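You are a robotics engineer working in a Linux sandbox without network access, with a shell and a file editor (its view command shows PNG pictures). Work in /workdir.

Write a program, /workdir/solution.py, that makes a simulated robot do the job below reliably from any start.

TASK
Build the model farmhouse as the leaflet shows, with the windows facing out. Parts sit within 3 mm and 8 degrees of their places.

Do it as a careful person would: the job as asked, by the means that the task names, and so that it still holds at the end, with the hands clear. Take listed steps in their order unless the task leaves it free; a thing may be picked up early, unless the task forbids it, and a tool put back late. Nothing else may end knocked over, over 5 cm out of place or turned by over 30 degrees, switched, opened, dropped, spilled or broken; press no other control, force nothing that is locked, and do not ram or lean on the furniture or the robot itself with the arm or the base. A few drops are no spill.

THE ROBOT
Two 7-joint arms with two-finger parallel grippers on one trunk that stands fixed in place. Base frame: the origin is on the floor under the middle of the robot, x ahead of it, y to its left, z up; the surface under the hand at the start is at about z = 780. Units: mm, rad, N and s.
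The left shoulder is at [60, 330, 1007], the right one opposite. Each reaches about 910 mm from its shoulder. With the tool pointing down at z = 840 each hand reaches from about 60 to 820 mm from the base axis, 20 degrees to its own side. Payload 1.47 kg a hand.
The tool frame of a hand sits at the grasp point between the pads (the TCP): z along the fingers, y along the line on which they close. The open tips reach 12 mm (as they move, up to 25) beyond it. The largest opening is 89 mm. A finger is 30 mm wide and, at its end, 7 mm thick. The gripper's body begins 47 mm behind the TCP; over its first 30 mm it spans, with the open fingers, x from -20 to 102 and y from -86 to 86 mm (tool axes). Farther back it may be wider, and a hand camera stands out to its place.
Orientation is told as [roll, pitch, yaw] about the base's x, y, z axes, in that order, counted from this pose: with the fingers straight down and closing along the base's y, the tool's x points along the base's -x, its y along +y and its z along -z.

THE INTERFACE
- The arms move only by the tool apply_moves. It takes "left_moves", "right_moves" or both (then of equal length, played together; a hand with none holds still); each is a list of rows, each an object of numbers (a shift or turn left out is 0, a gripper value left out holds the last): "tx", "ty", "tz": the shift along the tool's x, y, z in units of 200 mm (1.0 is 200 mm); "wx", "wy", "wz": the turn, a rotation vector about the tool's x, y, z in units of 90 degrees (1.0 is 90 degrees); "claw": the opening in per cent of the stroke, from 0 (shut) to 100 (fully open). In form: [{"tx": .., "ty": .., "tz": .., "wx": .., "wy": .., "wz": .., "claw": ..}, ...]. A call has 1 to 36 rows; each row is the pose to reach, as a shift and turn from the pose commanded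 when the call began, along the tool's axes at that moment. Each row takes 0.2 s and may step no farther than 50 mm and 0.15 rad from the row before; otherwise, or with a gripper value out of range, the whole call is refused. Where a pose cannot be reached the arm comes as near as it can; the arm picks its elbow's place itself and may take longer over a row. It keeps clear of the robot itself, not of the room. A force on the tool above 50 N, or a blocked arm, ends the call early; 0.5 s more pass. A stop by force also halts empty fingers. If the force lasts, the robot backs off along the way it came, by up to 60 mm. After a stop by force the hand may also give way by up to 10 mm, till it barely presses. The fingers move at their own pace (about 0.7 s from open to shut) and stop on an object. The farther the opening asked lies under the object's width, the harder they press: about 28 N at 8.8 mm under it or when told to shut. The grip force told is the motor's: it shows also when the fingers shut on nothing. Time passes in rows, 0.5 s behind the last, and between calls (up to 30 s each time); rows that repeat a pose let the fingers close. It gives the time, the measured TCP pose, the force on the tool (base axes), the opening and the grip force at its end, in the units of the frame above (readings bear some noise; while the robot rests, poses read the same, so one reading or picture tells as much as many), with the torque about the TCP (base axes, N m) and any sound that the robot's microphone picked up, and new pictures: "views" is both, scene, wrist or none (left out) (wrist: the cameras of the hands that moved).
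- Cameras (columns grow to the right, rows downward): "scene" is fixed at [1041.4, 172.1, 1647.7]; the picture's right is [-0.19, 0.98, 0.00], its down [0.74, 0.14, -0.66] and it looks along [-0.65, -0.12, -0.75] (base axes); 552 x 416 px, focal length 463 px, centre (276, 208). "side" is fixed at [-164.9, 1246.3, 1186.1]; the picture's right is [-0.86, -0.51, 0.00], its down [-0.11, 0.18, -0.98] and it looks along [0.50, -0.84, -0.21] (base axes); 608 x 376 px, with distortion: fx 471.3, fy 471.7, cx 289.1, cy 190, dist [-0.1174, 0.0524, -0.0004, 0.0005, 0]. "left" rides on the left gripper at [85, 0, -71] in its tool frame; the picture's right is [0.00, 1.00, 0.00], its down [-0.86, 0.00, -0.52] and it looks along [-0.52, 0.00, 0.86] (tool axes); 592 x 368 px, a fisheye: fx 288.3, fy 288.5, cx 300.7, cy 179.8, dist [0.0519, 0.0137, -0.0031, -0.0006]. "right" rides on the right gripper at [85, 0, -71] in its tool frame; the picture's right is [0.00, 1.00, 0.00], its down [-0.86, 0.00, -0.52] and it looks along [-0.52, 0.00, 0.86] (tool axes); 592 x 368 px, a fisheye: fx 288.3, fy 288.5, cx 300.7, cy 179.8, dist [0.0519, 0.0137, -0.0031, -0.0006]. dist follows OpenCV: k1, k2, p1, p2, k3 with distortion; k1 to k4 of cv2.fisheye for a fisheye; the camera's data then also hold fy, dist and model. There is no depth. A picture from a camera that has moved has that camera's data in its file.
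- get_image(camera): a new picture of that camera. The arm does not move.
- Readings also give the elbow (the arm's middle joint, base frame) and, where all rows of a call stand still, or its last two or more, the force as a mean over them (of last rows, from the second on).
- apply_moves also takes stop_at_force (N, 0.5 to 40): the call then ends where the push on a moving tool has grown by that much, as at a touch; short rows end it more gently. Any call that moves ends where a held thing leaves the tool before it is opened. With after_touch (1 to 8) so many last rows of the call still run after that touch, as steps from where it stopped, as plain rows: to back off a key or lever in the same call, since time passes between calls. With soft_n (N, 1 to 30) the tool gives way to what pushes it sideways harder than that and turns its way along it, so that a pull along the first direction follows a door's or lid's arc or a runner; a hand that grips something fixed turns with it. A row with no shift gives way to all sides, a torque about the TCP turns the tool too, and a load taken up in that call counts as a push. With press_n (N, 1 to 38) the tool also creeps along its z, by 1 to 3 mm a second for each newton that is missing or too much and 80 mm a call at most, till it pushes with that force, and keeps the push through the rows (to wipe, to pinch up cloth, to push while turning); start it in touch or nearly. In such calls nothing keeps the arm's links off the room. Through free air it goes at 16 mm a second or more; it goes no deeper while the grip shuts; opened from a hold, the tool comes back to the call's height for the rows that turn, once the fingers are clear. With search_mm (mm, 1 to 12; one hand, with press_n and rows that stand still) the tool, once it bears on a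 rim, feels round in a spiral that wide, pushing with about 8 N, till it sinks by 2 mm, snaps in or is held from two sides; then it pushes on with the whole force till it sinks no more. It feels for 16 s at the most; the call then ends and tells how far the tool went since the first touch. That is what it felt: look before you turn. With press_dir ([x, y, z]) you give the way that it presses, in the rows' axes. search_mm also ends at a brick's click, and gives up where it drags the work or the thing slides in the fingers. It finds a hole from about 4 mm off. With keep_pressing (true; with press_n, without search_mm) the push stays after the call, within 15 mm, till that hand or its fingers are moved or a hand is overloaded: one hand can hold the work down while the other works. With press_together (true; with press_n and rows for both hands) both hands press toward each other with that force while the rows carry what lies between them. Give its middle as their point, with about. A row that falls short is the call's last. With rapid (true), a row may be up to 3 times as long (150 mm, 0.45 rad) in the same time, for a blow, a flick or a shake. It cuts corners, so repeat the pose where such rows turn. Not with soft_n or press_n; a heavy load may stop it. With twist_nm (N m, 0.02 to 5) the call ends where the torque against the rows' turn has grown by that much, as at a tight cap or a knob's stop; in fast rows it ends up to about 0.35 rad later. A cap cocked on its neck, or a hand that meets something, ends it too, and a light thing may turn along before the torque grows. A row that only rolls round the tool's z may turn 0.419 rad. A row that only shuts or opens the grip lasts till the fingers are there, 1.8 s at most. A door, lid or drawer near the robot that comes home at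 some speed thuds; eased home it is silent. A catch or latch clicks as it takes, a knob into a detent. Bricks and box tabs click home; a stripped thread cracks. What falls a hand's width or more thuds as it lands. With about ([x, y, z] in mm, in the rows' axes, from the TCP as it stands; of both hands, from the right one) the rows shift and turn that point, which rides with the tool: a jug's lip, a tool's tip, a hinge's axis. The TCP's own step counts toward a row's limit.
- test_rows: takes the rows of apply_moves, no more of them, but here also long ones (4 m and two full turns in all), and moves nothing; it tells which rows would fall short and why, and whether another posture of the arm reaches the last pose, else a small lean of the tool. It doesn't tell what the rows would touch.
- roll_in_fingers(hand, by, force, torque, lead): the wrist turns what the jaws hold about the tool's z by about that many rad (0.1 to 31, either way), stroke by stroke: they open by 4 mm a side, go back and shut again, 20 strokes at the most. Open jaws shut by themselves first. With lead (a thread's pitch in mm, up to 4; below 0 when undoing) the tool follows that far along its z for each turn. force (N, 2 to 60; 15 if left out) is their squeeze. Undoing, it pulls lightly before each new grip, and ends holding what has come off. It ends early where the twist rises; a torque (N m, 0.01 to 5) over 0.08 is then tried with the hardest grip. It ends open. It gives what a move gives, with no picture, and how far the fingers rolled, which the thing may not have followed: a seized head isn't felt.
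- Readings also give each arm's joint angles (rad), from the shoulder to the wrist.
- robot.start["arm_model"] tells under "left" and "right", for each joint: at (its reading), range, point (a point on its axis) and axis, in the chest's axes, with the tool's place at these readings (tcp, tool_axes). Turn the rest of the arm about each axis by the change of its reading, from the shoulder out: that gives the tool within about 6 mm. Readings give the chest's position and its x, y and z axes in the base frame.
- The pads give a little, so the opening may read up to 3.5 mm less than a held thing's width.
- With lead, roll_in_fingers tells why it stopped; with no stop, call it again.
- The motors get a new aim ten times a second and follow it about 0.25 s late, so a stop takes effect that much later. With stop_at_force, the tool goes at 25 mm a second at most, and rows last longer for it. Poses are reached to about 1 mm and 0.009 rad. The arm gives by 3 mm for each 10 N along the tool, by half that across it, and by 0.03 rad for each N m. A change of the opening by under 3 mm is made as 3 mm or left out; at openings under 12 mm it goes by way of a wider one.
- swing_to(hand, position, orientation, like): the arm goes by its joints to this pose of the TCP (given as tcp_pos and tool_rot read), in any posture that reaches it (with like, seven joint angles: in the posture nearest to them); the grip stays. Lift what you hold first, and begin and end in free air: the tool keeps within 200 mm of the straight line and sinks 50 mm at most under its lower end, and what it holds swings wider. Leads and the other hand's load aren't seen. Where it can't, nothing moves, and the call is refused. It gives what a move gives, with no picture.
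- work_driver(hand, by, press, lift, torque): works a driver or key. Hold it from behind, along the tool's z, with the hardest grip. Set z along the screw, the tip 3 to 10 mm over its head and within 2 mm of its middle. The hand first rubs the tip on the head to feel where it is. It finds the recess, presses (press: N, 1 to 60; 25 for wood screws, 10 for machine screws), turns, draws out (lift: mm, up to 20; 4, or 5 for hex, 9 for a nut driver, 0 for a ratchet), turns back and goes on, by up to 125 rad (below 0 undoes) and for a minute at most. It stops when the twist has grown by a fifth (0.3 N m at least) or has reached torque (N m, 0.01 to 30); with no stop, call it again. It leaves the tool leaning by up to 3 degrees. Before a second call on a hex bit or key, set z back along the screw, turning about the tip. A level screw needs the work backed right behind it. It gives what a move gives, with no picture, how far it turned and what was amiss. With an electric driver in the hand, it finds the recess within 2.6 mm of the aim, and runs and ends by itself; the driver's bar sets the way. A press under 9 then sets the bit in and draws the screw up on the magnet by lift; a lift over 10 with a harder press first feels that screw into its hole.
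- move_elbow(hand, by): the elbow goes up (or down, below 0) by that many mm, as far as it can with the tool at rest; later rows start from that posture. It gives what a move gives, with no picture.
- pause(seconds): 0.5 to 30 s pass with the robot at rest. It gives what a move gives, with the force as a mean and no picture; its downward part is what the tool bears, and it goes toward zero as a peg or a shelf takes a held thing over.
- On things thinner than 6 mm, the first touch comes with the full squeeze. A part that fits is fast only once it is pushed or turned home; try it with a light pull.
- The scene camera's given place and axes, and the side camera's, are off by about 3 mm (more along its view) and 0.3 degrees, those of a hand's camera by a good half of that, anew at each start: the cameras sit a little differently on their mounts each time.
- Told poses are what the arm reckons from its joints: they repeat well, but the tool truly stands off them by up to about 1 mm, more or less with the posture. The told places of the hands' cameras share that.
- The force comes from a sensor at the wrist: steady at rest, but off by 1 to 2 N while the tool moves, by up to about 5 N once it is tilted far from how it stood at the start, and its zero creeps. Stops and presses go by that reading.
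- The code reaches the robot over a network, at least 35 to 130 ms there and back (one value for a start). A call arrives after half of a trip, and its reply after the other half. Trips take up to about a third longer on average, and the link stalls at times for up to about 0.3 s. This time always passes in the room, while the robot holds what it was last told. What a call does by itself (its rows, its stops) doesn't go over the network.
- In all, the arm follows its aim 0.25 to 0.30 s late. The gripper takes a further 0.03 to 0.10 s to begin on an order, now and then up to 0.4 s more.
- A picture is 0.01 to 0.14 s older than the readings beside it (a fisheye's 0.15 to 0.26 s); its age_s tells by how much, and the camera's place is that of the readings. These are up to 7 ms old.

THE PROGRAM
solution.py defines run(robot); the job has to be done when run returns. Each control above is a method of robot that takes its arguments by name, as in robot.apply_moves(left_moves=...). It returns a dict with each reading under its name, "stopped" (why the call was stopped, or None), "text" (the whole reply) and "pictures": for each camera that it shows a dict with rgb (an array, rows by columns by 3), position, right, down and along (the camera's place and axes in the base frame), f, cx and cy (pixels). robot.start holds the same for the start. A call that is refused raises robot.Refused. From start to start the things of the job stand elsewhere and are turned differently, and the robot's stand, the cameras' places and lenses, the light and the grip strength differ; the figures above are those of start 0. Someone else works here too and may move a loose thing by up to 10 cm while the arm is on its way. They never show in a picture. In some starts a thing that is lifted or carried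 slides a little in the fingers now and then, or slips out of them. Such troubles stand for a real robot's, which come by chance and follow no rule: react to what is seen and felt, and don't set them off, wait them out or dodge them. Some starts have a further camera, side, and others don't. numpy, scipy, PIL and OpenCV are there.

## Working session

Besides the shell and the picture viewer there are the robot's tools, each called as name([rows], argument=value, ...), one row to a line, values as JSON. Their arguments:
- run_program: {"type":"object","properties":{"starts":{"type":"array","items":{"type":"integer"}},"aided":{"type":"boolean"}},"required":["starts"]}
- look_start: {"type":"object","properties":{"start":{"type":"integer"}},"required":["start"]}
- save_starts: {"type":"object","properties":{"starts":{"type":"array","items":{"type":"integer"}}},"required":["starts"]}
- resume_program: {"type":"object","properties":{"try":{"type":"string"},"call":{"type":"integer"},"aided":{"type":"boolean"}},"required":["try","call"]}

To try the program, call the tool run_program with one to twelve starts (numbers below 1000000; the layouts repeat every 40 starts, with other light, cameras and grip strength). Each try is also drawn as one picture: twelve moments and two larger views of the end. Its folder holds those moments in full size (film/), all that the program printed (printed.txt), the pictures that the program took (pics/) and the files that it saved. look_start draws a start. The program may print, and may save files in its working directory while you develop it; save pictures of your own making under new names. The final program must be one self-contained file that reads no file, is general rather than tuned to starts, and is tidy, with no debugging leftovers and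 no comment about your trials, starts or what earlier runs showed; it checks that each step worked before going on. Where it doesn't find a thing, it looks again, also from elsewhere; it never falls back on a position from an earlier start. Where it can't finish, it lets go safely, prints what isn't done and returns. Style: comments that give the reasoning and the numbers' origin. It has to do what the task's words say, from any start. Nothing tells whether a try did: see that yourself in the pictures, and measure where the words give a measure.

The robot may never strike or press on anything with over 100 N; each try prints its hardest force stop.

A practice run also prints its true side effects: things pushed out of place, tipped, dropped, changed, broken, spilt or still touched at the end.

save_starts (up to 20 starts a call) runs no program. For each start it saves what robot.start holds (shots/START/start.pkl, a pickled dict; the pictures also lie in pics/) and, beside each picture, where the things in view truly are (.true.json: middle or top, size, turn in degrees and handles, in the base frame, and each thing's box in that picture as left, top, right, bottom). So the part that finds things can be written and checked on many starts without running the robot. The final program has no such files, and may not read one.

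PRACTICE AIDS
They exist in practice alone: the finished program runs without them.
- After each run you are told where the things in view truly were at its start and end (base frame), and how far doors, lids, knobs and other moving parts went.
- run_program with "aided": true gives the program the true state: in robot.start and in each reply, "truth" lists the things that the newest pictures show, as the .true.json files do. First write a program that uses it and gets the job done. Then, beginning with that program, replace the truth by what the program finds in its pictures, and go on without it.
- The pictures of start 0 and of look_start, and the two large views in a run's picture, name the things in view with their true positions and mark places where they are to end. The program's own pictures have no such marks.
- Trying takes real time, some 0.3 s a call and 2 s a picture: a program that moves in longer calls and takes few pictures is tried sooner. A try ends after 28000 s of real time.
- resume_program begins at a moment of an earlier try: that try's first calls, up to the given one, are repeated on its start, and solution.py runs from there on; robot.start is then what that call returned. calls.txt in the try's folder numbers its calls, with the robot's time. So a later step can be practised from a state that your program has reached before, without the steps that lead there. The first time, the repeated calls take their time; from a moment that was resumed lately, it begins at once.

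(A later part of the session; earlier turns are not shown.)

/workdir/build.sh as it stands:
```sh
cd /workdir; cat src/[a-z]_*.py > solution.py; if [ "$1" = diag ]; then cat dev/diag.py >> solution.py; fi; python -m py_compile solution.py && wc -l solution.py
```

```bash
cd /workdir && cat src/i_job.py
```

```text
# ----------------------------------------------------------------------------------------------
# The job.
# ----------------------------------------------------------------------------------------------
class Builder:
    def __init__(self, robot):
        self.arms = [Arm(robot, name) for name in ('left', 'right')]
        self.arms[0].other, self.arms[1].other = self.arms[::-1]
        self.scene = None
        # What is built so far counts as one part with the base.
        self.house = Part(BASE, None)
        self.wanted = [kind for kind, _ in STEPS]

    # Looking ------------------------------------------------------------------------------------
    def begin(self):
        """Finds the board, from the start poses or else from others as high up, and then the parts."""
        for x, yaw in ((None, 0), (350, 90), (450, 180)):
            for arm in self.arms if x else ():
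                arm.follow(line(arm.pose, shift(x, 300 * arm.side, 1150) @ turn(Z, yaw * arm.side) @ DOWN), look=True)
            views = [arm.view for arm in self.arms if arm.view]
            board = find_board(views)
            if board is not None:
                self.scene = Scene(board)
                learn_casts(self.arms, views, board)
                return
        raise Failure('the board with the kit is not to be seen')

    def view_from(self, eye, targets):
        """A picture by the nearer hand if it can, higher up if something is in the way; as a list of one or none."""
        for arm in sorted(self.arms, key=lambda arm: -arm.side * eye[1]):
            self.scene.make_ready(arm)
            for higher in (0, 60, 120):
                view = self.scene.look(arm, eye + higher * Z, targets)
                if view:
                    return [view]
        return []

    def missing(self):
        """The kinds that are still needed and not in the scene, largest first. Windows are told apart later."""
        lacking = (collections.Counter(map(plain, [self.house.kind, *self.wanted]))
                   - collections.Counter(plain(part.kind) for part in self.scene.parts))
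        return sorted(lacking.elements(), key=lambda kind: -kind.shape.radius)

    def find(self, views, low, high, fallen=False):
        """Looks in the pictures for all that is missing between two corners."""
        scene = self.scene
        layers = Layers(views, low, high, [(part.kind.shape, part.pose) for part in scene.parts if part is self.house])
        for on_rim, kind in itertools.product((False, True), dict.fromkeys(self.missing())):
            lost, count = [part for part in scene.lost if plain(part.kind) is kind], self.missing().count(kind)
            for T in detect(scene, layers, kind, count, [part.pose for part in lost], fallen and bool(lost), on_rim) if count else ():
                part = next((part for part in lost if max(kind.misfit(T, part.pose)) < 4), None)
                if part:
                    part.pose, part.trusted = kind.twin_near(T, part.pose), True
                    scene.regain(part)
                else:
                    scene.parts.append(Part(kind, T))
        self.house = next((part for part in scene.parts if part.kind is self.house.kind), self.house)
        scene.lost = [part for part in scene.lost if plain(part.kind) in self.missing()]
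        for part in scene.parts:
            self.read_sides(part, views)

    def review(self, parts, views):
        """Whatever the pictures no longer show in its place has been moved, as by a part that fell on it."""
        for part in parts:
            score, T = refine(part.kind, part.pose, views, self.scene.solids(part))
            if score < SEEN:
                self.scene.lose(part)
            elif score > SURE and part is not self.house:
                part.pose = part.kind.settled(T)

    def survey(self, zigzag):
        """Looks over the whole board and the table round it, in a zigzag 235 mm up."""
        scene, board = self.scene, self.scene.board
        field = apply(board, grid(np.linspace(-140, 190, 8), np.linspace(-540, 540, 25), 0).reshape(-1, 3))
        eyes = [apply(board, [(-80, 90)[(k + zigzag) % 2], y, 235]) for k, y in enumerate(np.linspace(-490, 490, 12))]
        views = [view for eye in sorted(eyes, key=lambda eye: (eye[1] > 0, abs(eye[1])))
                 for view in self.view_from(eye, field[np.linalg.norm(field - eye, axis=1) < 340])]
        scene.board = fit_board(board, views, scene.solids())
        # The cameras set their exposure and colours by what they see, and these pictures are more like those to come.
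        learn_casts(self.arms, views, scene.board)
        self.review(list(scene.parts), views)
        self.find(views, board[:3, 3] - [170, 580, 0], board[:3, 3] + [250, 580, 0])

    def search(self):
        """Looks for what is missing: first round where things were lost, then everywhere."""
        for part in list(self.scene.lost):
            if part in self.scene.lost:
                centre = np.array([*part.middle[:2], MAT_Z])
                targets = centre + grid(*[np.linspace(-110, 110, 7)] * 2, 0).reshape(-1, 3)
                ways = sorted(([-95, 0, 215], [-30, 95, 215], [-30, -95, 215], [75, 60, 215], [75, -60, 215]), key=lambda way: way[1])
                # Over the house the camera has to stand higher, to see what may lie on it.
                beside_house = np.linalg.norm((self.house.middle - centre)[:2]) < 200 and part is not self.house
                eye = centre + beside_house * max(self.house.kind.shape.high[2] - 70, 0) * Z
                views = [view for way in ways for view in self.view_from(eye + way, targets)]
                # A fallen roof can hide most of the house, so that is not reviewed.
                self.review([other for other in self.scene.parts
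                             if other is not self.house and np.linalg.norm((other.middle - centre)[:2]) < 110], views)
                self.find(views, centre - 150, centre + 150, fallen=part is not self.house)
        for zigzag in (0, 1):
            if self.missing():
                self.survey(zigzag)
        # The others are low, or these pictures would have shown them.
        self.scene.lost = [part for part in self.scene.lost if part is self.house]

    def locate(self, kind):
        """Searches till the house and a part of this kind are known, and looks for whatever is lost."""
        def unknown():
            known = [plain(part.kind) for part in self.scene.parts]
            return [needed.name for needed in (self.house.kind, kind) if plain(needed) not in known]

        for _ in range(3):
            if self.scene.lost or unknown():
                self.search()
        if unknown():
            raise Failure(f'no {unknown()[0]} is to be seen')

    def reconsider(self, kind):
        """A search in one place may settle on something that is only like the part. Here that has to beat all else on the table."""
        for part in [part for part in self.scene.parts if plain(part.kind) is plain(kind)]:
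            self.scene.lose(part)
        self.survey(1)

    def read_sides(self, part, views):
        """Notes which sides of a long beam the pictures show plain, or that it is a window beam."""
        found = [has_windows(part.pose @ side, views, near(part.middle, self.scene.solids(part))) for side in part.unseen]
        if any(found):
            part.kind, part.pose, part.unseen = WINDOW, part.pose @ part.unseen[found.index(True)], []
        else:
            part.unseen = [side for side, windows in zip(part.unseen, found) if windows is None]

    def candidates(self, kind):
        """The loose parts that are surely of this kind; if need be, after a look at more sides of the long beams."""
        def sure():
            windows_known = sum(part.kind is WINDOW for part in self.scene.parts) >= self.wanted.count(WINDOW)
            return [part for part in self.scene.parts if part.kind is kind and (windows_known or not part.unseen)]

        for part in [part for part in self.scene.parts if part.unseen and plain(kind) is LONG]:
            for side, (out, up) in itertools.product(part.unseen, ((110, 170), (75, 150))):
                normal = -(part.pose @ side)[:3, 1]
                if not sure() and any(side is other for other in part.unseen) and normal[2] > -0.3:
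                    self.read_sides(part, self.view_from(part.middle + out * normal * [1, 1, 0] + up * Z, part.middle[None]))
        return sure()

    def track(self, kind, view):
        """Brings the house up to date with a picture, and gives its pose going by what this kind of part is set on."""
        loose = self.scene.solids(self.house)
        score, T = refine(self.house.kind, self.house.pose, [view], loose, STANDING)
        if score > SEEN / 2:
            self.house.pose = T
        if kind not in BEARERS:
            return self.house.pose
        # The part with the pin has 1 mm of play itself, and may have been nudged.
        shape, place = BEARERS[kind].shape, dict(STEPS)[BEARERS[kind]]
        T = self.house.pose @ place
        return fit([(shape, UPRIGHT)], T, [view], near(T[:3, 3], loose), np.array([1, 1, 0.2, 0.3, 0.3, 0.6]), (3, 2, 2)) @ inv(place)

    def footing(self, view):
        """The house's pose going by the base alone; None if less than 240 mm of its edges (80 samples) show."""
        level = BASE.levelled(self.house.pose, self.house.pose[:3, 3])
        others = [*self.scene.solids(self.house), (self.house.kind.shape, level)]
        if len(visible_edges(BASE.shape, level, view, others)[0]) < 80:
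            return None
        return fit([(BASE.shape, UPRIGHT)], level, [view], others, np.array([2, 2, 1.5, 0.03, 0.03, 1]), (3, 2, 2))

    def offset_of(self, kind):
        """How the roof or turret stands off its place, in the base's axes. So high above the base, one picture errs
        by over 1 mm along its view. Four are taken all round, and each is put right by where it shows the base."""
        house, place, views = self.house.pose, dict(STEPS)[kind], []
        for spin in spins(4):
            for view in self.view_from(apply(house @ spin, [190, 0, 330]), apply(house, self.house.kind.shape.edge[::40])):
                confirm(self.scene, self.house, view, STANDING)
                base = self.footing(view)
                if base is not None:
                    view.pose = house @ inv(base) @ view.pose
                    views.append(view)
        if len(views) < 3:
            return UPRIGHT
        T = fit([(kind.shape, UPRIGHT)], house @ place, views, [], np.array([2, 2, 1, 0.5, 0.5, 1]), (5, 4, 3, 2, 2))
        return inv(house) @ T @ inv(place)

    def aims(self, kind, place, offset, view):
        """Where a part goes into those below it, and where it is to end. Over ten joints the play of 1 mm could add
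        up to more than the 3 mm allowed, so a part uses its own play to get back over its place on the base. For the
        walls that place is in the same picture; for a part on a pin it is known from the offset of the part below."""
        located = self.track(kind, view)
        base = self.footing(view) if kind in LOGS else None
        goal, home = located @ place, (located @ inv(offset) if base is None else base) @ place
        play = np.array([1, 1, 0, 0, 0, 1 / kind.shape.radius])
        return goal, nudge(goal, np.clip(difference(home, goal), -play, play))

    # Planning -----------------------------------------------------------------------------------
    def goals(self, kind, place):
        return self.house.pose @ place @ kind.twins

    def best_plan(self, parts, goals, bound=np.inf, askew=(0,)):
        best = None
        for part, arm, angle in itertools.product(parts, self.arms, askew):
            # Changing hands takes a few seconds.
            change = 0.5 * (arm.pose[2, 3] > arm.other.pose[2, 3])
            plan = plan_carry(self.scene, arm, part, goals, bound - change, angle)
            if plan:
                best, bound = plan._replace(cost=plan.cost + change), plan.cost + change
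        return best

    def spots(self, part, rest, count):
        """Free places on the mat, between the house and where both arms reach well."""
        places = free_spots(self.scene, part, rest, (self.house.middle + [400, 0, 0]) / 2)
        return [T for poses in itertools.islice(places, count) for T in poses]

    def spot_poses(self, part, rest, count):
        return np.reshape([T for spot in self.spots(part, rest, count) for T in landings(part, spot)], (-1, 4, 4))

    def plan_stage(self, part, goals, bound, askew=(0,), rest=UPRIGHT):
        """A plan that lays the part on the mat, from where it goes to the goals for less than bound."""
        best, start = None, part.pose
        for spot in self.spots(part, rest, 12):
            part.pose = spot
            onward = self.best_plan([part], goals, bound)
            part.pose = start
            plan = onward and self.best_plan([part], landings(part, spot), 3 * (bound - onward.cost), askew)
            if plan:
                best, bound = plan, onward.cost + plan.cost / 3
                if bound < 2:
                    break
        return best

    # Carrying -----------------------------------------------------------------------------------
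    def take(self, plan):
        self.scene.make_ready(plan.arm)
        grasp(self.scene, plan)
        move(plan.arm, stand_off(plan.arm, plan.arm.pose))

    def shift_part(self, plan):
        """Carries out a plan that ends on the mat, if there is one."""
        if plan:
            self.take(plan)
            set_down(self.scene, plan.arm, plan.goal)
        return bool(plan)

    def lay_aside(self, part, least=0):
        """Carries the part to a free place at least so far off, upright if it can. False if that cannot be done."""
        for poses in (self.spot_poses(part, rest, 4) for rest in part.kind.rests):
            far = np.linalg.norm(poses[:, :3, 3] - part.pose[:3, 3], axis=1) >= least
            if self.shift_part(self.best_plan([part], poses[far], askew=ASKEW)):
                return True
        return False

    def hand_over(self, part):
        """Stands the part upright on the mat by passing it from hand to hand. False if that cannot be done."""
        scene, goals, plan = self.scene, self.spot_poses(part, UPRIGHT, 4), None
        for arm in self.arms:
            plan = plan_offer(scene, arm, arm.other, part, goals, plan.cost if plan else 40) or plan
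        if not plan:
            return False
        giver, taker = plan.arm, plan.arm.other
        self.take(plan)
        go(scene, giver, plan.goal @ plan.tool)
        see_load(giver)
        with offered(scene, part, giver.pose, giver.grip, giver.gap):
            onward = plan_carry(scene, taker, part, goals)
            if not onward:
                raise Trouble(f'the {taker.name} hand cannot take the {part.kind.name} as it is held out')
            grasp(scene, onward, IN_AIR)
        release(giver, giver.width + 8)
        scene.park(giver)
        set_down(scene, taker, onward.goal)
        return True

    def put_down(self, arm):
        """Lays the load on the mat any way that its grip allows, upright if it can, and gives the part."""
        part = arm.load
        self.scene.make_ready(arm)
        for rest in (*part.kind.rests, DOWN @ arm.grip):
            goals = self.spot_poses(part, rest, 12)
            costs = awkwardness(self.scene, arm, goals @ inv(arm.grip), np.full(len(goals), arm.width)) + np.linspace(0, 2, len(goals))
            # If it has just failed to go down where it is, something may lie there.
            costs += 5 * (np.linalg.norm((goals[:, :3, 3] - part.middle)[:, :2], axis=1) < 60)
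            for goal in goals[np.argsort(costs)[:np.isfinite(costs).sum()]]:
                if release_gap(self.scene, arm, goal):
                    set_down(self.scene, arm, goal)
                    return part
        raise Trouble(f'there is no place to lay the {part.kind.name} down')

    def ease(self, part, goals):
        """Does one thing that helps with a part that cannot be carried to the goals as it lies. False if nothing does."""
        upright = part.kind.is_upright(part.pose)
        if self.shift_part(self.plan_stage(part, goals, 30)) or not upright and self.hand_over(part):
            return True
        if self.shift_part(self.plan_stage(part, goals, 30, ASKEW[1:])):
            return True
        # A part that lies on its head, points the wrong way or is hard to reach is first laid on its side:
        # so that one hand can stand it up from there or, failing that, just nearer.
        sides = [rest for rest in part.kind.rests[1:] if rest[2, 2] > -0.5 and not upright]
        if any(self.shift_part(self.plan_stage(part, self.spot_poses(part, UPRIGHT, 6), 30, ASKEW, rest)) for rest in sides):
            return True
        for poses in (self.spot_poses(part, rest, 4) for rest in sides):
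            changed = [apart(T, part.pose)[0] > 120 or not part.kind.same_way_up(T, part.pose) for T in poses]
            if self.shift_part(self.best_plan([part], poses[changed], askew=ASKEW)):
                return True
        plan = plan_drag(self.scene, self.arms, part)
        if plan:
            self.scene.make_ready(plan[0])
            drag(self.scene, part, *plan)
            return True
        own = surface(part.kind.shape, part.pose)
        gaps = {other: clearances(other.kind.shape, other.pose, own, 45).min() for other in self.scene.parts
                if other not in (part, self.house)}
        return any(self.lay_aside(other, 45) for other in sorted(gaps, key=gaps.get) if gaps[other] < 45)

    def clear_house(self):
        """Takes away a part that has fallen on or against the house. False if there is none that can be taken."""
        house = self.house
        return any(self.lay_aside(part) or self.hand_over(part) for part in list(self.scene.parts) if part is not house
                   and clearances(house.kind.shape, house.pose, surface(part.kind.shape, part.pose)).min() < 2)

    def side_views(self, arm, part):
        """Pictures across the part's length and from about 45 degrees, where an end that stands too high shows."""
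        size = part.kind.shape.high - part.kind.shape.low
        across = part.pose[:3, np.argmin(size[:2])] if size[:2].max() > 40 else unit(arm.pose[:3, 0] * [1, 1, 0])
        ways = sorted((across, -across), key=lambda way: way @ (self.house.middle - part.middle + 150 * X))
        for (out, up), way in itertools.product(((125, 125), (95, 150), (60, 190)), ways):
            view = self.scene.look(arm, part.middle + out * way + up * Z, surface(part.kind.shape, part.pose)[::20])
            if view:
                yield view

    def fit_in(self, plan, place):
        """Carries the part to the house, sets it in, and checks that it sits there."""
        arm, part = plan.arm, plan.part
        offset = self.offset_of(BEARERS[part.kind]) if part.kind in BEARERS else UPRIGHT
        self.take(plan)
        as_held = place @ part.kind.twins[np.argmin([apart(plan.goal, T)[1] for T in self.goals(part.kind, place)])]
        confirm(self.scene, self.house, go(self.scene, arm, stand_off(arm, plan.goal @ inv(arm.grip))), STANDING)
        insert(self.scene, arm, self.house, functools.partial(self.aims, part.kind, as_held, offset))
        # The touch has told that it is seated, so one poor picture does not count against it.
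        views = itertools.islice(self.side_views(arm, part), 3)
        if not any(is_seated(self.scene, part, self.track(part.kind, view) @ as_held, view) for view in views):
            self.scene.lose(part)
            raise Trouble(f'the {part.kind.name} does not sit in its place')
        pieces = self.house.kind.shape.pieces + posed(place, part.kind.shape.pieces)
        self.house.kind = Kind('house', pieces, spins(1), spacing=3.0, sought=BASE.shape)
        self.scene.parts.remove(part)
        self.wanted.remove(part.kind)
        self.scene.tried.clear()

    def advance(self, kind, place, afresh):
        """One move toward having a part of this kind in this place. True when it is there."""
        for arm in self.arms:
            if arm.load:
                # It has given trouble, perhaps because it is not the way up that it was thought to be.
                self.scene.lose(self.put_down(arm))
        if afresh:
            self.reconsider(kind)
        self.locate(kind)
        if self.clear_house():
            return False
        parts, goals = self.candidates(kind), self.goals(kind, place)
        direct = self.best_plan(parts, goals)
        # A grasp that costs over 4 is a poor one to fit a part with, so rather take it anew from a better place.
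        if direct and (direct.cost < 4 or not any(self.shift_part(self.plan_stage(part, goals, direct.cost - 1)) for part in parts)):
            self.fit_in(direct, place)
            return True
        # A long beam that lies on its side may be lying on windows.
        doubtful = [part for part in self.scene.parts if part.unseen and plain(kind) is LONG and part not in parts]
        if not direct and not any(self.ease(part, goals) for part in parts + doubtful):
            # What was taken for the part may be something else, so look again.
            for part in parts + doubtful or [part for part in self.scene.parts if plain(part.kind) is plain(kind)]:
                self.scene.lose(part)
            raise Trouble(f'no way was found to bring a {kind.name} to its place')
        return False

    def back_off(self):
        """After trouble: notes what has left the fingers, and lifts the hands clear."""
        for arm in self.arms:
            if arm.load and arm.holds():
                self.scene.regain(arm.load)
            elif arm.load:
                self.scene.lose(arm.load)
                arm.load = None
                arm.set_gap(arm.width + 8)
        for arm, _ in itertools.product(self.arms, range(4)):
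            if self.scene.room(arm, arm.pose, arm.gap, self.scene.obstacles(arm.load)) < 20:
                arm.follow(line(arm.pose, stand_off(arm, arm.pose), 8))

    def build(self):
        self.begin()
        for kind, place in STEPS:
            # A step takes one to three moves, and about three more for each slip.
            for count in range(1, 25):
                try:
                    if self.advance(kind, place, afresh=count % 7 == 0):
                        break
                except Trouble as trouble:
                    print(trouble)
                    self.back_off()
            else:
                raise Failure(f'the {kind.name} could not be set in')

    def finish(self):
        """Leaves both hands empty and clear of everything."""
        for arm in self.arms if self.scene else ():
            try:
                if arm.load:
                    self.put_down(arm)
                self.scene.park(arm)
            except Trouble as trouble:
                print(trouble)
                self.back_off()


def plain(kind):
    return LONG if kind is WINDOW else kind


def run(robot):
    cv2.setNumThreads(1)
    builder = Builder(robot)
    try:
        builder.build()
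    except Failure as failure:
        print(f'Not done: {failure}. Still to be set in: {", ".join(kind.name for kind in builder.wanted)}.')
    finally:
        builder.finish()
```

```bash
cd /workdir && bash build.sh diag && cat src/f_find.py | sed -n 1,330p
```

```text
2296 solution.py


# ----------------------------------------------------------------------------------------------
# Finding parts in the pictures.
# ----------------------------------------------------------------------------------------------
# The agreement (see there) that confirms a known part, that accepts a new one, and that ends the search for it.
SEEN, FOUND, SURE = 0.22, 0.3, 0.45


def likeness(tones, paint, level=1.0):
    """0 to 1. Upright faces (level 0) are darker and yellower, and light and shade leave brightness a weak clue."""
    bright, warm, yellow = PAINTS[paint]
    misfit = (((tones[..., 0] - bright + 0.75 * (1 - level)) / 0.5) ** 2 + ((tones[..., 2] - yellow - 0.07 * (1 - level)) / 0.12) ** 2
              + ((tones[..., 1] - warm) / (0.3 if paint == 'red' else 0.1)) ** 2)
    return np.exp(-misfit / 2)


def facing_tones(shape, T, view, others, chosen):
    """The tones at those of the chosen face samples that the picture shows, and which they are."""
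    points, normals = apply(T, shape.face + 0.3 * shape.face_normal), shape.face_normal @ T[:3, :3].T
    shown = chosen & (dot(unit(view.eye - points), normals) > 0.3)
    shown[shown] = view.sees(points[shown], [(shape, T), *others])
    return view.tones_at(points[shown]), shown


def agreement(shape, T, views, others):
    """How well the pictures bear out the shape at T, from 0 to 1. It takes the paint, and edges both
    along and across it, so that the table's rim is no beam. What is hardly seen scores low, and so
    does what other things hide by more than half: the little that shows may be their own edge."""
    sparse = np.isin(shape.face_paint, list(PAINTS)) & (np.arange(len(shape.face)) % 4 == 0)
    found, asked, painted, shown_faces, bare_faces = np.zeros(3), np.zeros(3), 0, 0, 0
    # Upright edges are short and faint, and those at the foot are lost in shadow.
    height = shape.edge @ T[2, :3]
    worth = np.where(np.abs(shape.edge_way @ T[2, :3]) > 0.92, 0.02, np.where(height < height.min() + 2, 0.3, 1))
    for view in views:
        visible = visible_edges(shape, T, view, others)
        if len(visible[0]):
            _, _, offset, weight, wanted = match_edges(shape, T, view, visible, 2)
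            direction = np.abs(shape.edge_way[visible[0]]).argmax(1)
            found += np.bincount(direction, worth[visible[0]] * np.minimum(weight / 0.7, wanted) * np.exp(-(offset / 1.4) ** 2), 3)
            asked += np.bincount(direction, worth[visible[0]] * wanted, 3)
        tones, shown = facing_tones(shape, T, view, others, sparse)
        level = np.maximum(shape.face_normal[shown] @ T[2, :3], 0)
        for paint in set(shape.face_paint[shown]):
            own = shape.face_paint[shown] == paint
            painted += likeness(tones[own], paint, level[own]).sum()
        shown_faces += len(tones)
        bare_faces += len(facing_tones(shape, T, view, [], sparse)[0]) if others else 0
    edges = np.exp(np.average(np.log((found + 0.3) / (asked + 1.5)), weights=np.sqrt(asked) + 1e-6))
    return edges * np.sqrt(painted / (max(shown_faces, bare_faces / 2) + min(sparse.sum() // 40, 8) + 2))


def views_of(shape, T, views, most=5):
    """The pictures that show the shape at T nearest and most fully."""
    points = apply(T, shape.face[::len(shape.face) // 16])
    worth = {view: view.sees(points).mean() / np.linalg.norm(view.eye - points.mean(0)) for view in views}
    return sorted(filter(worth.get, views), key=worth.get, reverse=True)[:most]


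def near(point, solids, reach=110):
    return [(solid, T) for solid, T in solids if np.linalg.norm(apply(T, solid.middle) - point) < solid.radius + reach]


def overlap(shape, T, solids):
    """The share of the shape that would lie inside other things."""
    inner = apply(T, (shape.face - 1.7 * shape.face_normal)[::5])
    inside = np.zeros(len(inner), bool)
    for solid, at in near(inner.mean(0), solids, shape.radius):
        inside |= solid.gaps(apply(inv(at), inner)).min(1) < 0
    return inside.mean()


class Layers:
    """The pictures thrown onto level planes and averaged there. An edge or a paint that is really
    at a plane's height falls on the same cell from all pictures; all else is smeared. A picture
    has no say on the cells that its own hand or one of the blockers (solid, pose) hides."""
    CELL, STEP, WAYS, RIM = 2.0, 4.5, 8, 64

    def __init__(self, views, low, high, blockers):
        self.views, self.blockers, self.low = views, blockers, np.asarray(low[:2]) - self.RIM * self.CELL
        self.shape = tuple((((np.asarray(high[:2]) - low[:2]) / self.CELL + 2 * self.RIM) // 8 * 8 + 8).astype(int))
        self.layers, self.open = {}, []
        for view in views:
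            rays = grid(*[np.linspace(-2, 2, 201)] * 2, 1).reshape(-1, 3)
            points = apply(view.pose, 400 * unit(rays))
            hidden = view.project(points[~view.sees(points, border=-1000)])
            mask = np.full(view.size[::-1], 1, np.float32)
            for u, v in hidden[((hidden > -8) & (hidden < view.size + 8)).all(1)].round().astype(int):
                cv2.circle(mask, (u, v), 8, 0, -1)
            self.open.append(cv2.copyMakeBorder(mask[4:-4, 4:-4], 4, 4, 4, 4, cv2.BORDER_CONSTANT, value=0))

    def layer(self, k):
        """For the k-th plane above the table: the edges' strength in each direction, and each paint."""
        if k not in self.layers:
            total = np.zeros((self.WAYS + len(PAINTS), *self.shape), np.float32)
            count = np.full(self.shape, 0.15, np.float32)
            for view, unhidden in zip(self.views, self.open):
                # Only the cells within 300 mm of the camera are sharp enough. Their pixels vary smoothly.
                first = np.clip((view.eye[:2] - 300 - self.low) / self.CELL // 8 * 8, 0, self.shape).astype(int)
                last = np.minimum(first + 304, self.shape)
                if (last <= first).any():
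                    continue
                coarse = grid(*(low + self.CELL * (np.arange(a, b, 4) + 1.5) for low, a, b in zip(self.low, first, last)),
                              TABLE_Z + k * self.STEP)[:, :, 0]
                known = np.dstack([view.project(coarse), np.clip(3 * unit(view.eye - coarse)[..., 2] - 1.6, 0, 1)])
                for solid, T in self.blockers:
                    hidden = solid.hides(apply(inv(T), view.eye), apply(inv(T), coarse.reshape(-1, 3) + 3 * Z))
                    known[hidden.reshape(coarse.shape[:2]), 2] = 0
                fine = cv2.resize(known.astype(np.float32), None, fx=4, fy=4, interpolation=cv2.INTER_LINEAR)
                tones, weight = sample(view.tones, fine[..., :2]) - view.cast, sample(unhidden, fine[..., :2]) * fine[..., 2]
                slopes = [cv2.Scharr(tones * np.float32([1, 1.5, 1.5]), cv2.CV_32F, n, 1 - n, scale=1 / 32) for n in (0, 1)]
                xx, xy, yy = (cv2.transform(slopes[i] * slopes[j], np.ones((1, 3))) for i, j in ((0, 0), (0, 1), (1, 1)))
                size = np.sqrt(np.hypot(xx - yy, 2 * xy))
                strength, cos, sin = weight * size / (size + 0.08), (xx - yy) / (size ** 2 + 1e-9), 2 * xy / (size ** 2 + 1e-9)
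                window = np.s_[first[0]:last[0], first[1]:last[1]]
                for n, angle in enumerate(np.arange(self.WAYS) * 2 * np.pi / self.WAYS):
                    total[n][window] += strength * np.maximum(3 * (cos * float(np.cos(angle)) + sin * float(np.sin(angle))) - 2, 0)
                planes = np.moveaxis(np.ascontiguousarray(np.moveaxis(tones, -1, 0)), 0, -1)
                for n, paint in enumerate(PAINTS, self.WAYS):
                    total[n][window] += weight * likeness(planes, paint, 0.8)
                count[window] += weight
            self.layers[k] = (255 * total / count).astype(np.uint8)
        return self.layers[k]

    def cells(self):
        """The points that are searched."""
        return grid(*(low + self.CELL * np.arange(self.RIM, n - self.RIM) for low, n in zip(self.low, self.shape)), 0)[:, :, 0]

    def mean(self, points, channels, height):
        total = np.zeros(np.subtract(self.shape, 2 * self.RIM), np.int16)
        cells = np.round(points[:, :2] / self.CELL).astype(int) + self.RIM
        for (i, j), k, channel in zip(cells, np.round((points[:, 2] + height - TABLE_Z) / self.STEP).astype(int), channels):
            total += self.layer(k)[channel, i:i + total.shape[0], j:j + total.shape[1]]
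        return total.astype(np.float32) / (255 * max(len(points), 1))

    def search(self, kind, rests, supports):
        """Poses at which the kind's edges and paints, as seen from above, turn up; the best first.
        supports maps the heights on which it might lie to the cells where it might."""
        shape, cells, found = kind.sought, self.cells(), []
        for rest in rests:
            rest = lying(shape, rest)
            edges, ways, faces, paints = template(shape, rest)
            lengthwise = np.abs(ways % 180 - 90) < 45
            period = min([360, *(abs(heading(same[:3, 0])) for same in (rest @ twin @ inv(rest) for twin in kind.twins[1:])
                                 if same[2, 2] > 0.99)])
            yaws = np.linspace(0, period, int(np.ceil(period * shape.radius / 270)), endpoint=False)
            for height, allowed in supports.items():
                # Higher than the house's floor there is nothing to lean on steeply.
                if height > MAT_Z + 52 and kind.rest_angle(rest) > 20:
                    continue
                best, best_yaw = np.zeros(allowed.shape, np.float32), np.zeros(allowed.shape)
                for yaw in yaws:
                    way = np.round((ways + yaw) / 180 * self.WAYS).astype(int) % self.WAYS
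                    score = self.mean(apply(turn(Z, yaw), faces), self.WAYS + paints, height)
                    for group in (lengthwise, ~lengthwise):
                        score *= self.mean(apply(turn(Z, yaw), edges[group]), way[group], height)
                    best_yaw[score > best] = yaw
                    np.maximum(best, score, out=best)
                best *= allowed
                peaks = np.argwhere((best == cv2.dilate(best, np.ones((7, 7)))) & (best > 0.015))
                found += [(best[i, j], shift(*cells[i, j, :2], height) @ turn(Z, best_yaw[i, j]) @ rest) for i, j in peaks]
        return sorted(found, key=lambda item: -item[0])


def lying(shape, rest):
    """The pose in which the shape, turned by rest, lies on the origin."""
    middle = apply(rest, shape.middle)
    return shift(-middle[0], -middle[1], -apply(rest, shape.corners)[:, 2].min()) @ rest


def template(shape, T):
    """A few dozen points of edges (with the heading across each) and of faces (with their paints)
    that show from above when the shape is at T."""
    def spread(keep, most):
        return np.flatnonzero(keep)[np.linspace(0, keep.sum() - 1, min(most, keep.sum())).astype(int)]

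    above, up = apply(inv(T), [0, 0, 5000]), T[2, :3]
    rise = shape.edge_normals @ up
    edges = spread(((rise > 0.3).any(1) & shape.edge_sharp | (rise > 0.05).any(1) & (rise < 0.05).any(1)) & (np.abs(shape.edge_way @ up) < 0.92)
                   & ~shape.hides(above, shape.edge + 0.5 * shape.edge_out), 56)
    faces = spread((shape.face_normal @ up > 0.3) & np.isin(shape.face_paint, list(PAINTS))
                   & ~shape.hides(above, shape.face + 0.5 * shape.face_normal), 24)
    return (apply(T, shape.edge[edges]), heading(shape.edge_way[edges] @ T[:3, :3].T) + 90,
            apply(T, shape.face[faces]), np.array([list(PAINTS).index(paint) for paint in shape.face_paint[faces]]))


def refine(kind, T, views, solids, spread=(4, 4, 3, 8, 8, 8), reaches=(6, 4, 3, 2, 2)):
    """The part fitted to the pictures from T on, and how well it then agrees with them."""
    views, others = views_of(kind.shape, T, views), near(apply(T, kind.shape.middle), solids)
    T = fit([(kind.shape, UPRIGHT)], T, views, others, np.array(spread), reaches)
    return agreement(kind.shape, T, views, others), T


def detect(scene, layers, kind, wanted, last_places, fallen, on_rim):
    """The poses of up to so many parts of this kind. One that has fallen may lie or lean on other things.
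    With on_rim it looks for those that have tipped over the board's rim, which tilts a beam by 8 degrees."""
    views, solids, tried = layers.views, scene.solids(), []
    # A part that was left in the house may seem to reach a little into it.
    fitted = [item for item in (refine(kind, T, views, solids) for T in last_places) if overlap(kind.shape, item[1], solids) < 0.4]
    rests = propped(kind, [8]) if on_rim else [*kind.rests, *propped(kind, [14, 28, 42, 55] * fallen)]
    for _, T in layers.search(kind, rests, supports(scene, layers.cells(), fallen)):
        # Pine on the pine table shows so faintly that it may come after dozens of places on the board's rim.
        least = SURE if len(tried) < 12 + 5 * wanted + 30 * fallen else FOUND
        if len(tried) >= 3 + 2 * wanted + 10 * fallen and len(best_apart(kind, fitted, least)) >= wanted or len(tried) >= 70:
            break
        # A beam of the house casts a ghost into many planes; no one place is to use up all the tries.
        nearby = [U for U in tried if np.linalg.norm(T[:3, 3] - U[:3, 3]) < 30]
        repeated = any((np.array(apart(kind.twin_near(T, U), U)) < ((6, 12) if fallen else (12, 20))).all() for U in nearby)
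        if not repeated and len(nearby) < 8 and overlap(kind.shape, T, solids) < 0.1:
            tried.append(T)
            score, T = refine(kind, T, views, solids)
            # A part that has slid off the rim leans, which the level template does not.
            if 0.25 * SURE < score < SURE:
                score, T = max((score, T), *(refine(kind, U, views, solids) for U in leanings(kind, tried[-1])), key=first)
            if overlap(kind.shape, T, solids) < 0.1:
                fitted.append((score, T))
    return [right_way_up(kind, T, views, solids, fallen) for T in best_apart(kind, fitted, FOUND)[:wanted]]


def propped(kind, angles):
    """The ways in which a part may lie with one end raised on something. Short parts do not stay so."""
    ways = []
    for rest in kind.rests:
        size = np.ptp(apply(rest, kind.shape.corners), axis=0)
        for axis, length in ((Y, size[0]), (X, size[1])):
            for angle in np.outer(angles, BOTH).ravel() if length > 60 else ():
                T = turn(axis, angle) @ rest
                if all(((T @ kind.twins)[:, 2, :3] @ U[2, :3]).max() < 0.999 for U in ways):
                    ways.append(T)
    return ways


def right_way_up(kind, T, views, solids, fallen):
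    """Of the ways in which the part fills the same space as at T, the one that suits the pictures best."""
    middle, size, tried = shift(*kind.shape.middle), kind.shape.high - kind.shape.low, []
    for R in sorted(Rotation.create_group('O').as_matrix(), key=lambda R: -np.trace(R)):
        U = T @ middle @ np.block([[R, np.zeros((3, 1))], [np.zeros(3), 1]]) @ inv(middle)
        lies = kind.rest_angle(U) < kind.rest_angle(T) + 10
        if lies and np.abs(np.abs(R) @ size - size).max() < 3.5 and all(kind.misfit(U, other)[1] > 45 for other in tried):
            tried.append(U)
    fitted = [refine(kind, U, views, solids, (3, 3, 3, 5, 5, 5)) for U in tried]
    if fallen and kind in MARKS:
        fitted = [(score * 2 ** shows_mark(kind, U, views, solids), U) for score, U in fitted]
    # Parts are laid out upright, so another way up has to score clearly better.
    _, T = max(fitted, key=lambda item: item[0] * (1 if kind.is_upright(item[1]) else 0.8))
    return kind.settled(T)


def shows_mark(kind, T, views, solids):
    """Up to 1 if the pictures show the part's coloured mark where T has it, down to -1 if they do not.
    From over 300 mm a mark blurs into the body, so such pictures have no say."""
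    (mark, body, own), others = MARKS[kind], [(kind.shape, T), *near(T[:3, 3], solids)]
    reds = [facing_tones(mark, T, view, others, True)[0][:, 1] for view in views if np.linalg.norm(view.eye - T[:3, 3]) < 300]
    votes = [np.clip(2 * (np.median(red) - body) / (own - body) - 1, -1, 1) for red in reds if len(red) > 0.2 * len(mark.face)]
    return sum(votes) / max(len(votes), 1)


def has_windows(T, views, others):
    """Whether the -y side of the long beam at T has windows; None if no picture shows that side.
    Their red over green lies about 0.35 under that of the larch beside them."""
    shape, differences = WINDOW.shape, []
    side = (shape.face_normal[:, 1] < -0.9) & (np.abs(shape.face[:, 2]) < 5)
    panes, wood = side & (shape.face_paint == 'window'), side & (np.abs(np.abs(shape.face[:, 0]) - 19) > 8)
    for view in views_of(shape, T, views, 8):
        on_panes, on_wood = (facing_tones(shape, T, view, others, chosen)[0] for chosen in (panes, wood))
        if len(on_panes) > 0.4 * panes.sum() and len(on_wood) > 20 and np.linalg.norm(view.eye - T[:3, 3]) < 380:
            differences.append(np.median(on_wood[:, 1]) - np.median(on_panes[:, 1]))
    return np.median(differences) > 0.16 if differences else None


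def leanings(kind, T):
    middle, along = apply(T, kind.shape.middle), T[:3, np.argmax(kind.shape.high - kind.shape.low)]
    return [about(middle, turn(axis, s * angle)) @ T for axis, angle in ((along, 25), (np.cross(along, Z), 8)) for s in BOTH]


def best_apart(kind, fitted, least):
    """The fitted poses that score enough, the best first, without those that lie in a better one."""
    kept = []
    for score, T in sorted(fitted, key=lambda item: -item[0]):
        if score > least and overlap(kind.shape, T, [(kind.shape, U) for U in kept]) < 0.1:
            kept.append(T)
    return kept


def supports(scene, cells, fallen):
    """For each height at which a part's lowest point might be, the cells at which its middle might."""
    on_board = (scene.ground(cells) == MAT_Z).astype(np.uint8)
    # The table ends 25 mm before the board, and nothing lies behind the leaflet.
    x, y = np.moveaxis(apply(inv(scene.board), cells)[..., :2], -1, 0)
    free = (x > BOARD.low[0] - 25) & ~((x > LEAFLET_PLACE[0, 3]) & (np.abs(y - LEAFLET_PLACE[1, 3]) < LEAFLET.high[1]))
    # A fallen beam may lean on the house with its foot on the table, and so have its middle well over the board.
    low = free & (cv2.erode(on_board, np.ones((41, 41) if fallen else (5, 5))) == 0)
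    high = free & (cv2.dilate(on_board, np.ones((21, 21))) > 0)
    found = {TABLE_Z: low, (TABLE_Z + MAT_Z) / 2: low & high, MAT_Z: high}
    if fallen:
        points = np.vstack([np.zeros((0, 3)), *(surface(part.kind.shape, part.pose) for part in scene.parts)])
        index = np.round((points[:, :2] - cells[0, 0, :2]) / Layers.CELL).astype(int)
        inside, tops = ((index >= 0) & (index < free.shape)).all(1), np.zeros(free.shape)
        np.maximum.at(tops, tuple(index[inside].T), points[inside, 2])
        tops = ndimage.maximum_filter(tops, 15)
        found.update({height: free & (tops > height - 3) for height in np.arange(MAT_Z + Layers.STEP, tops.max() + 3, Layers.STEP)})
    return found
```

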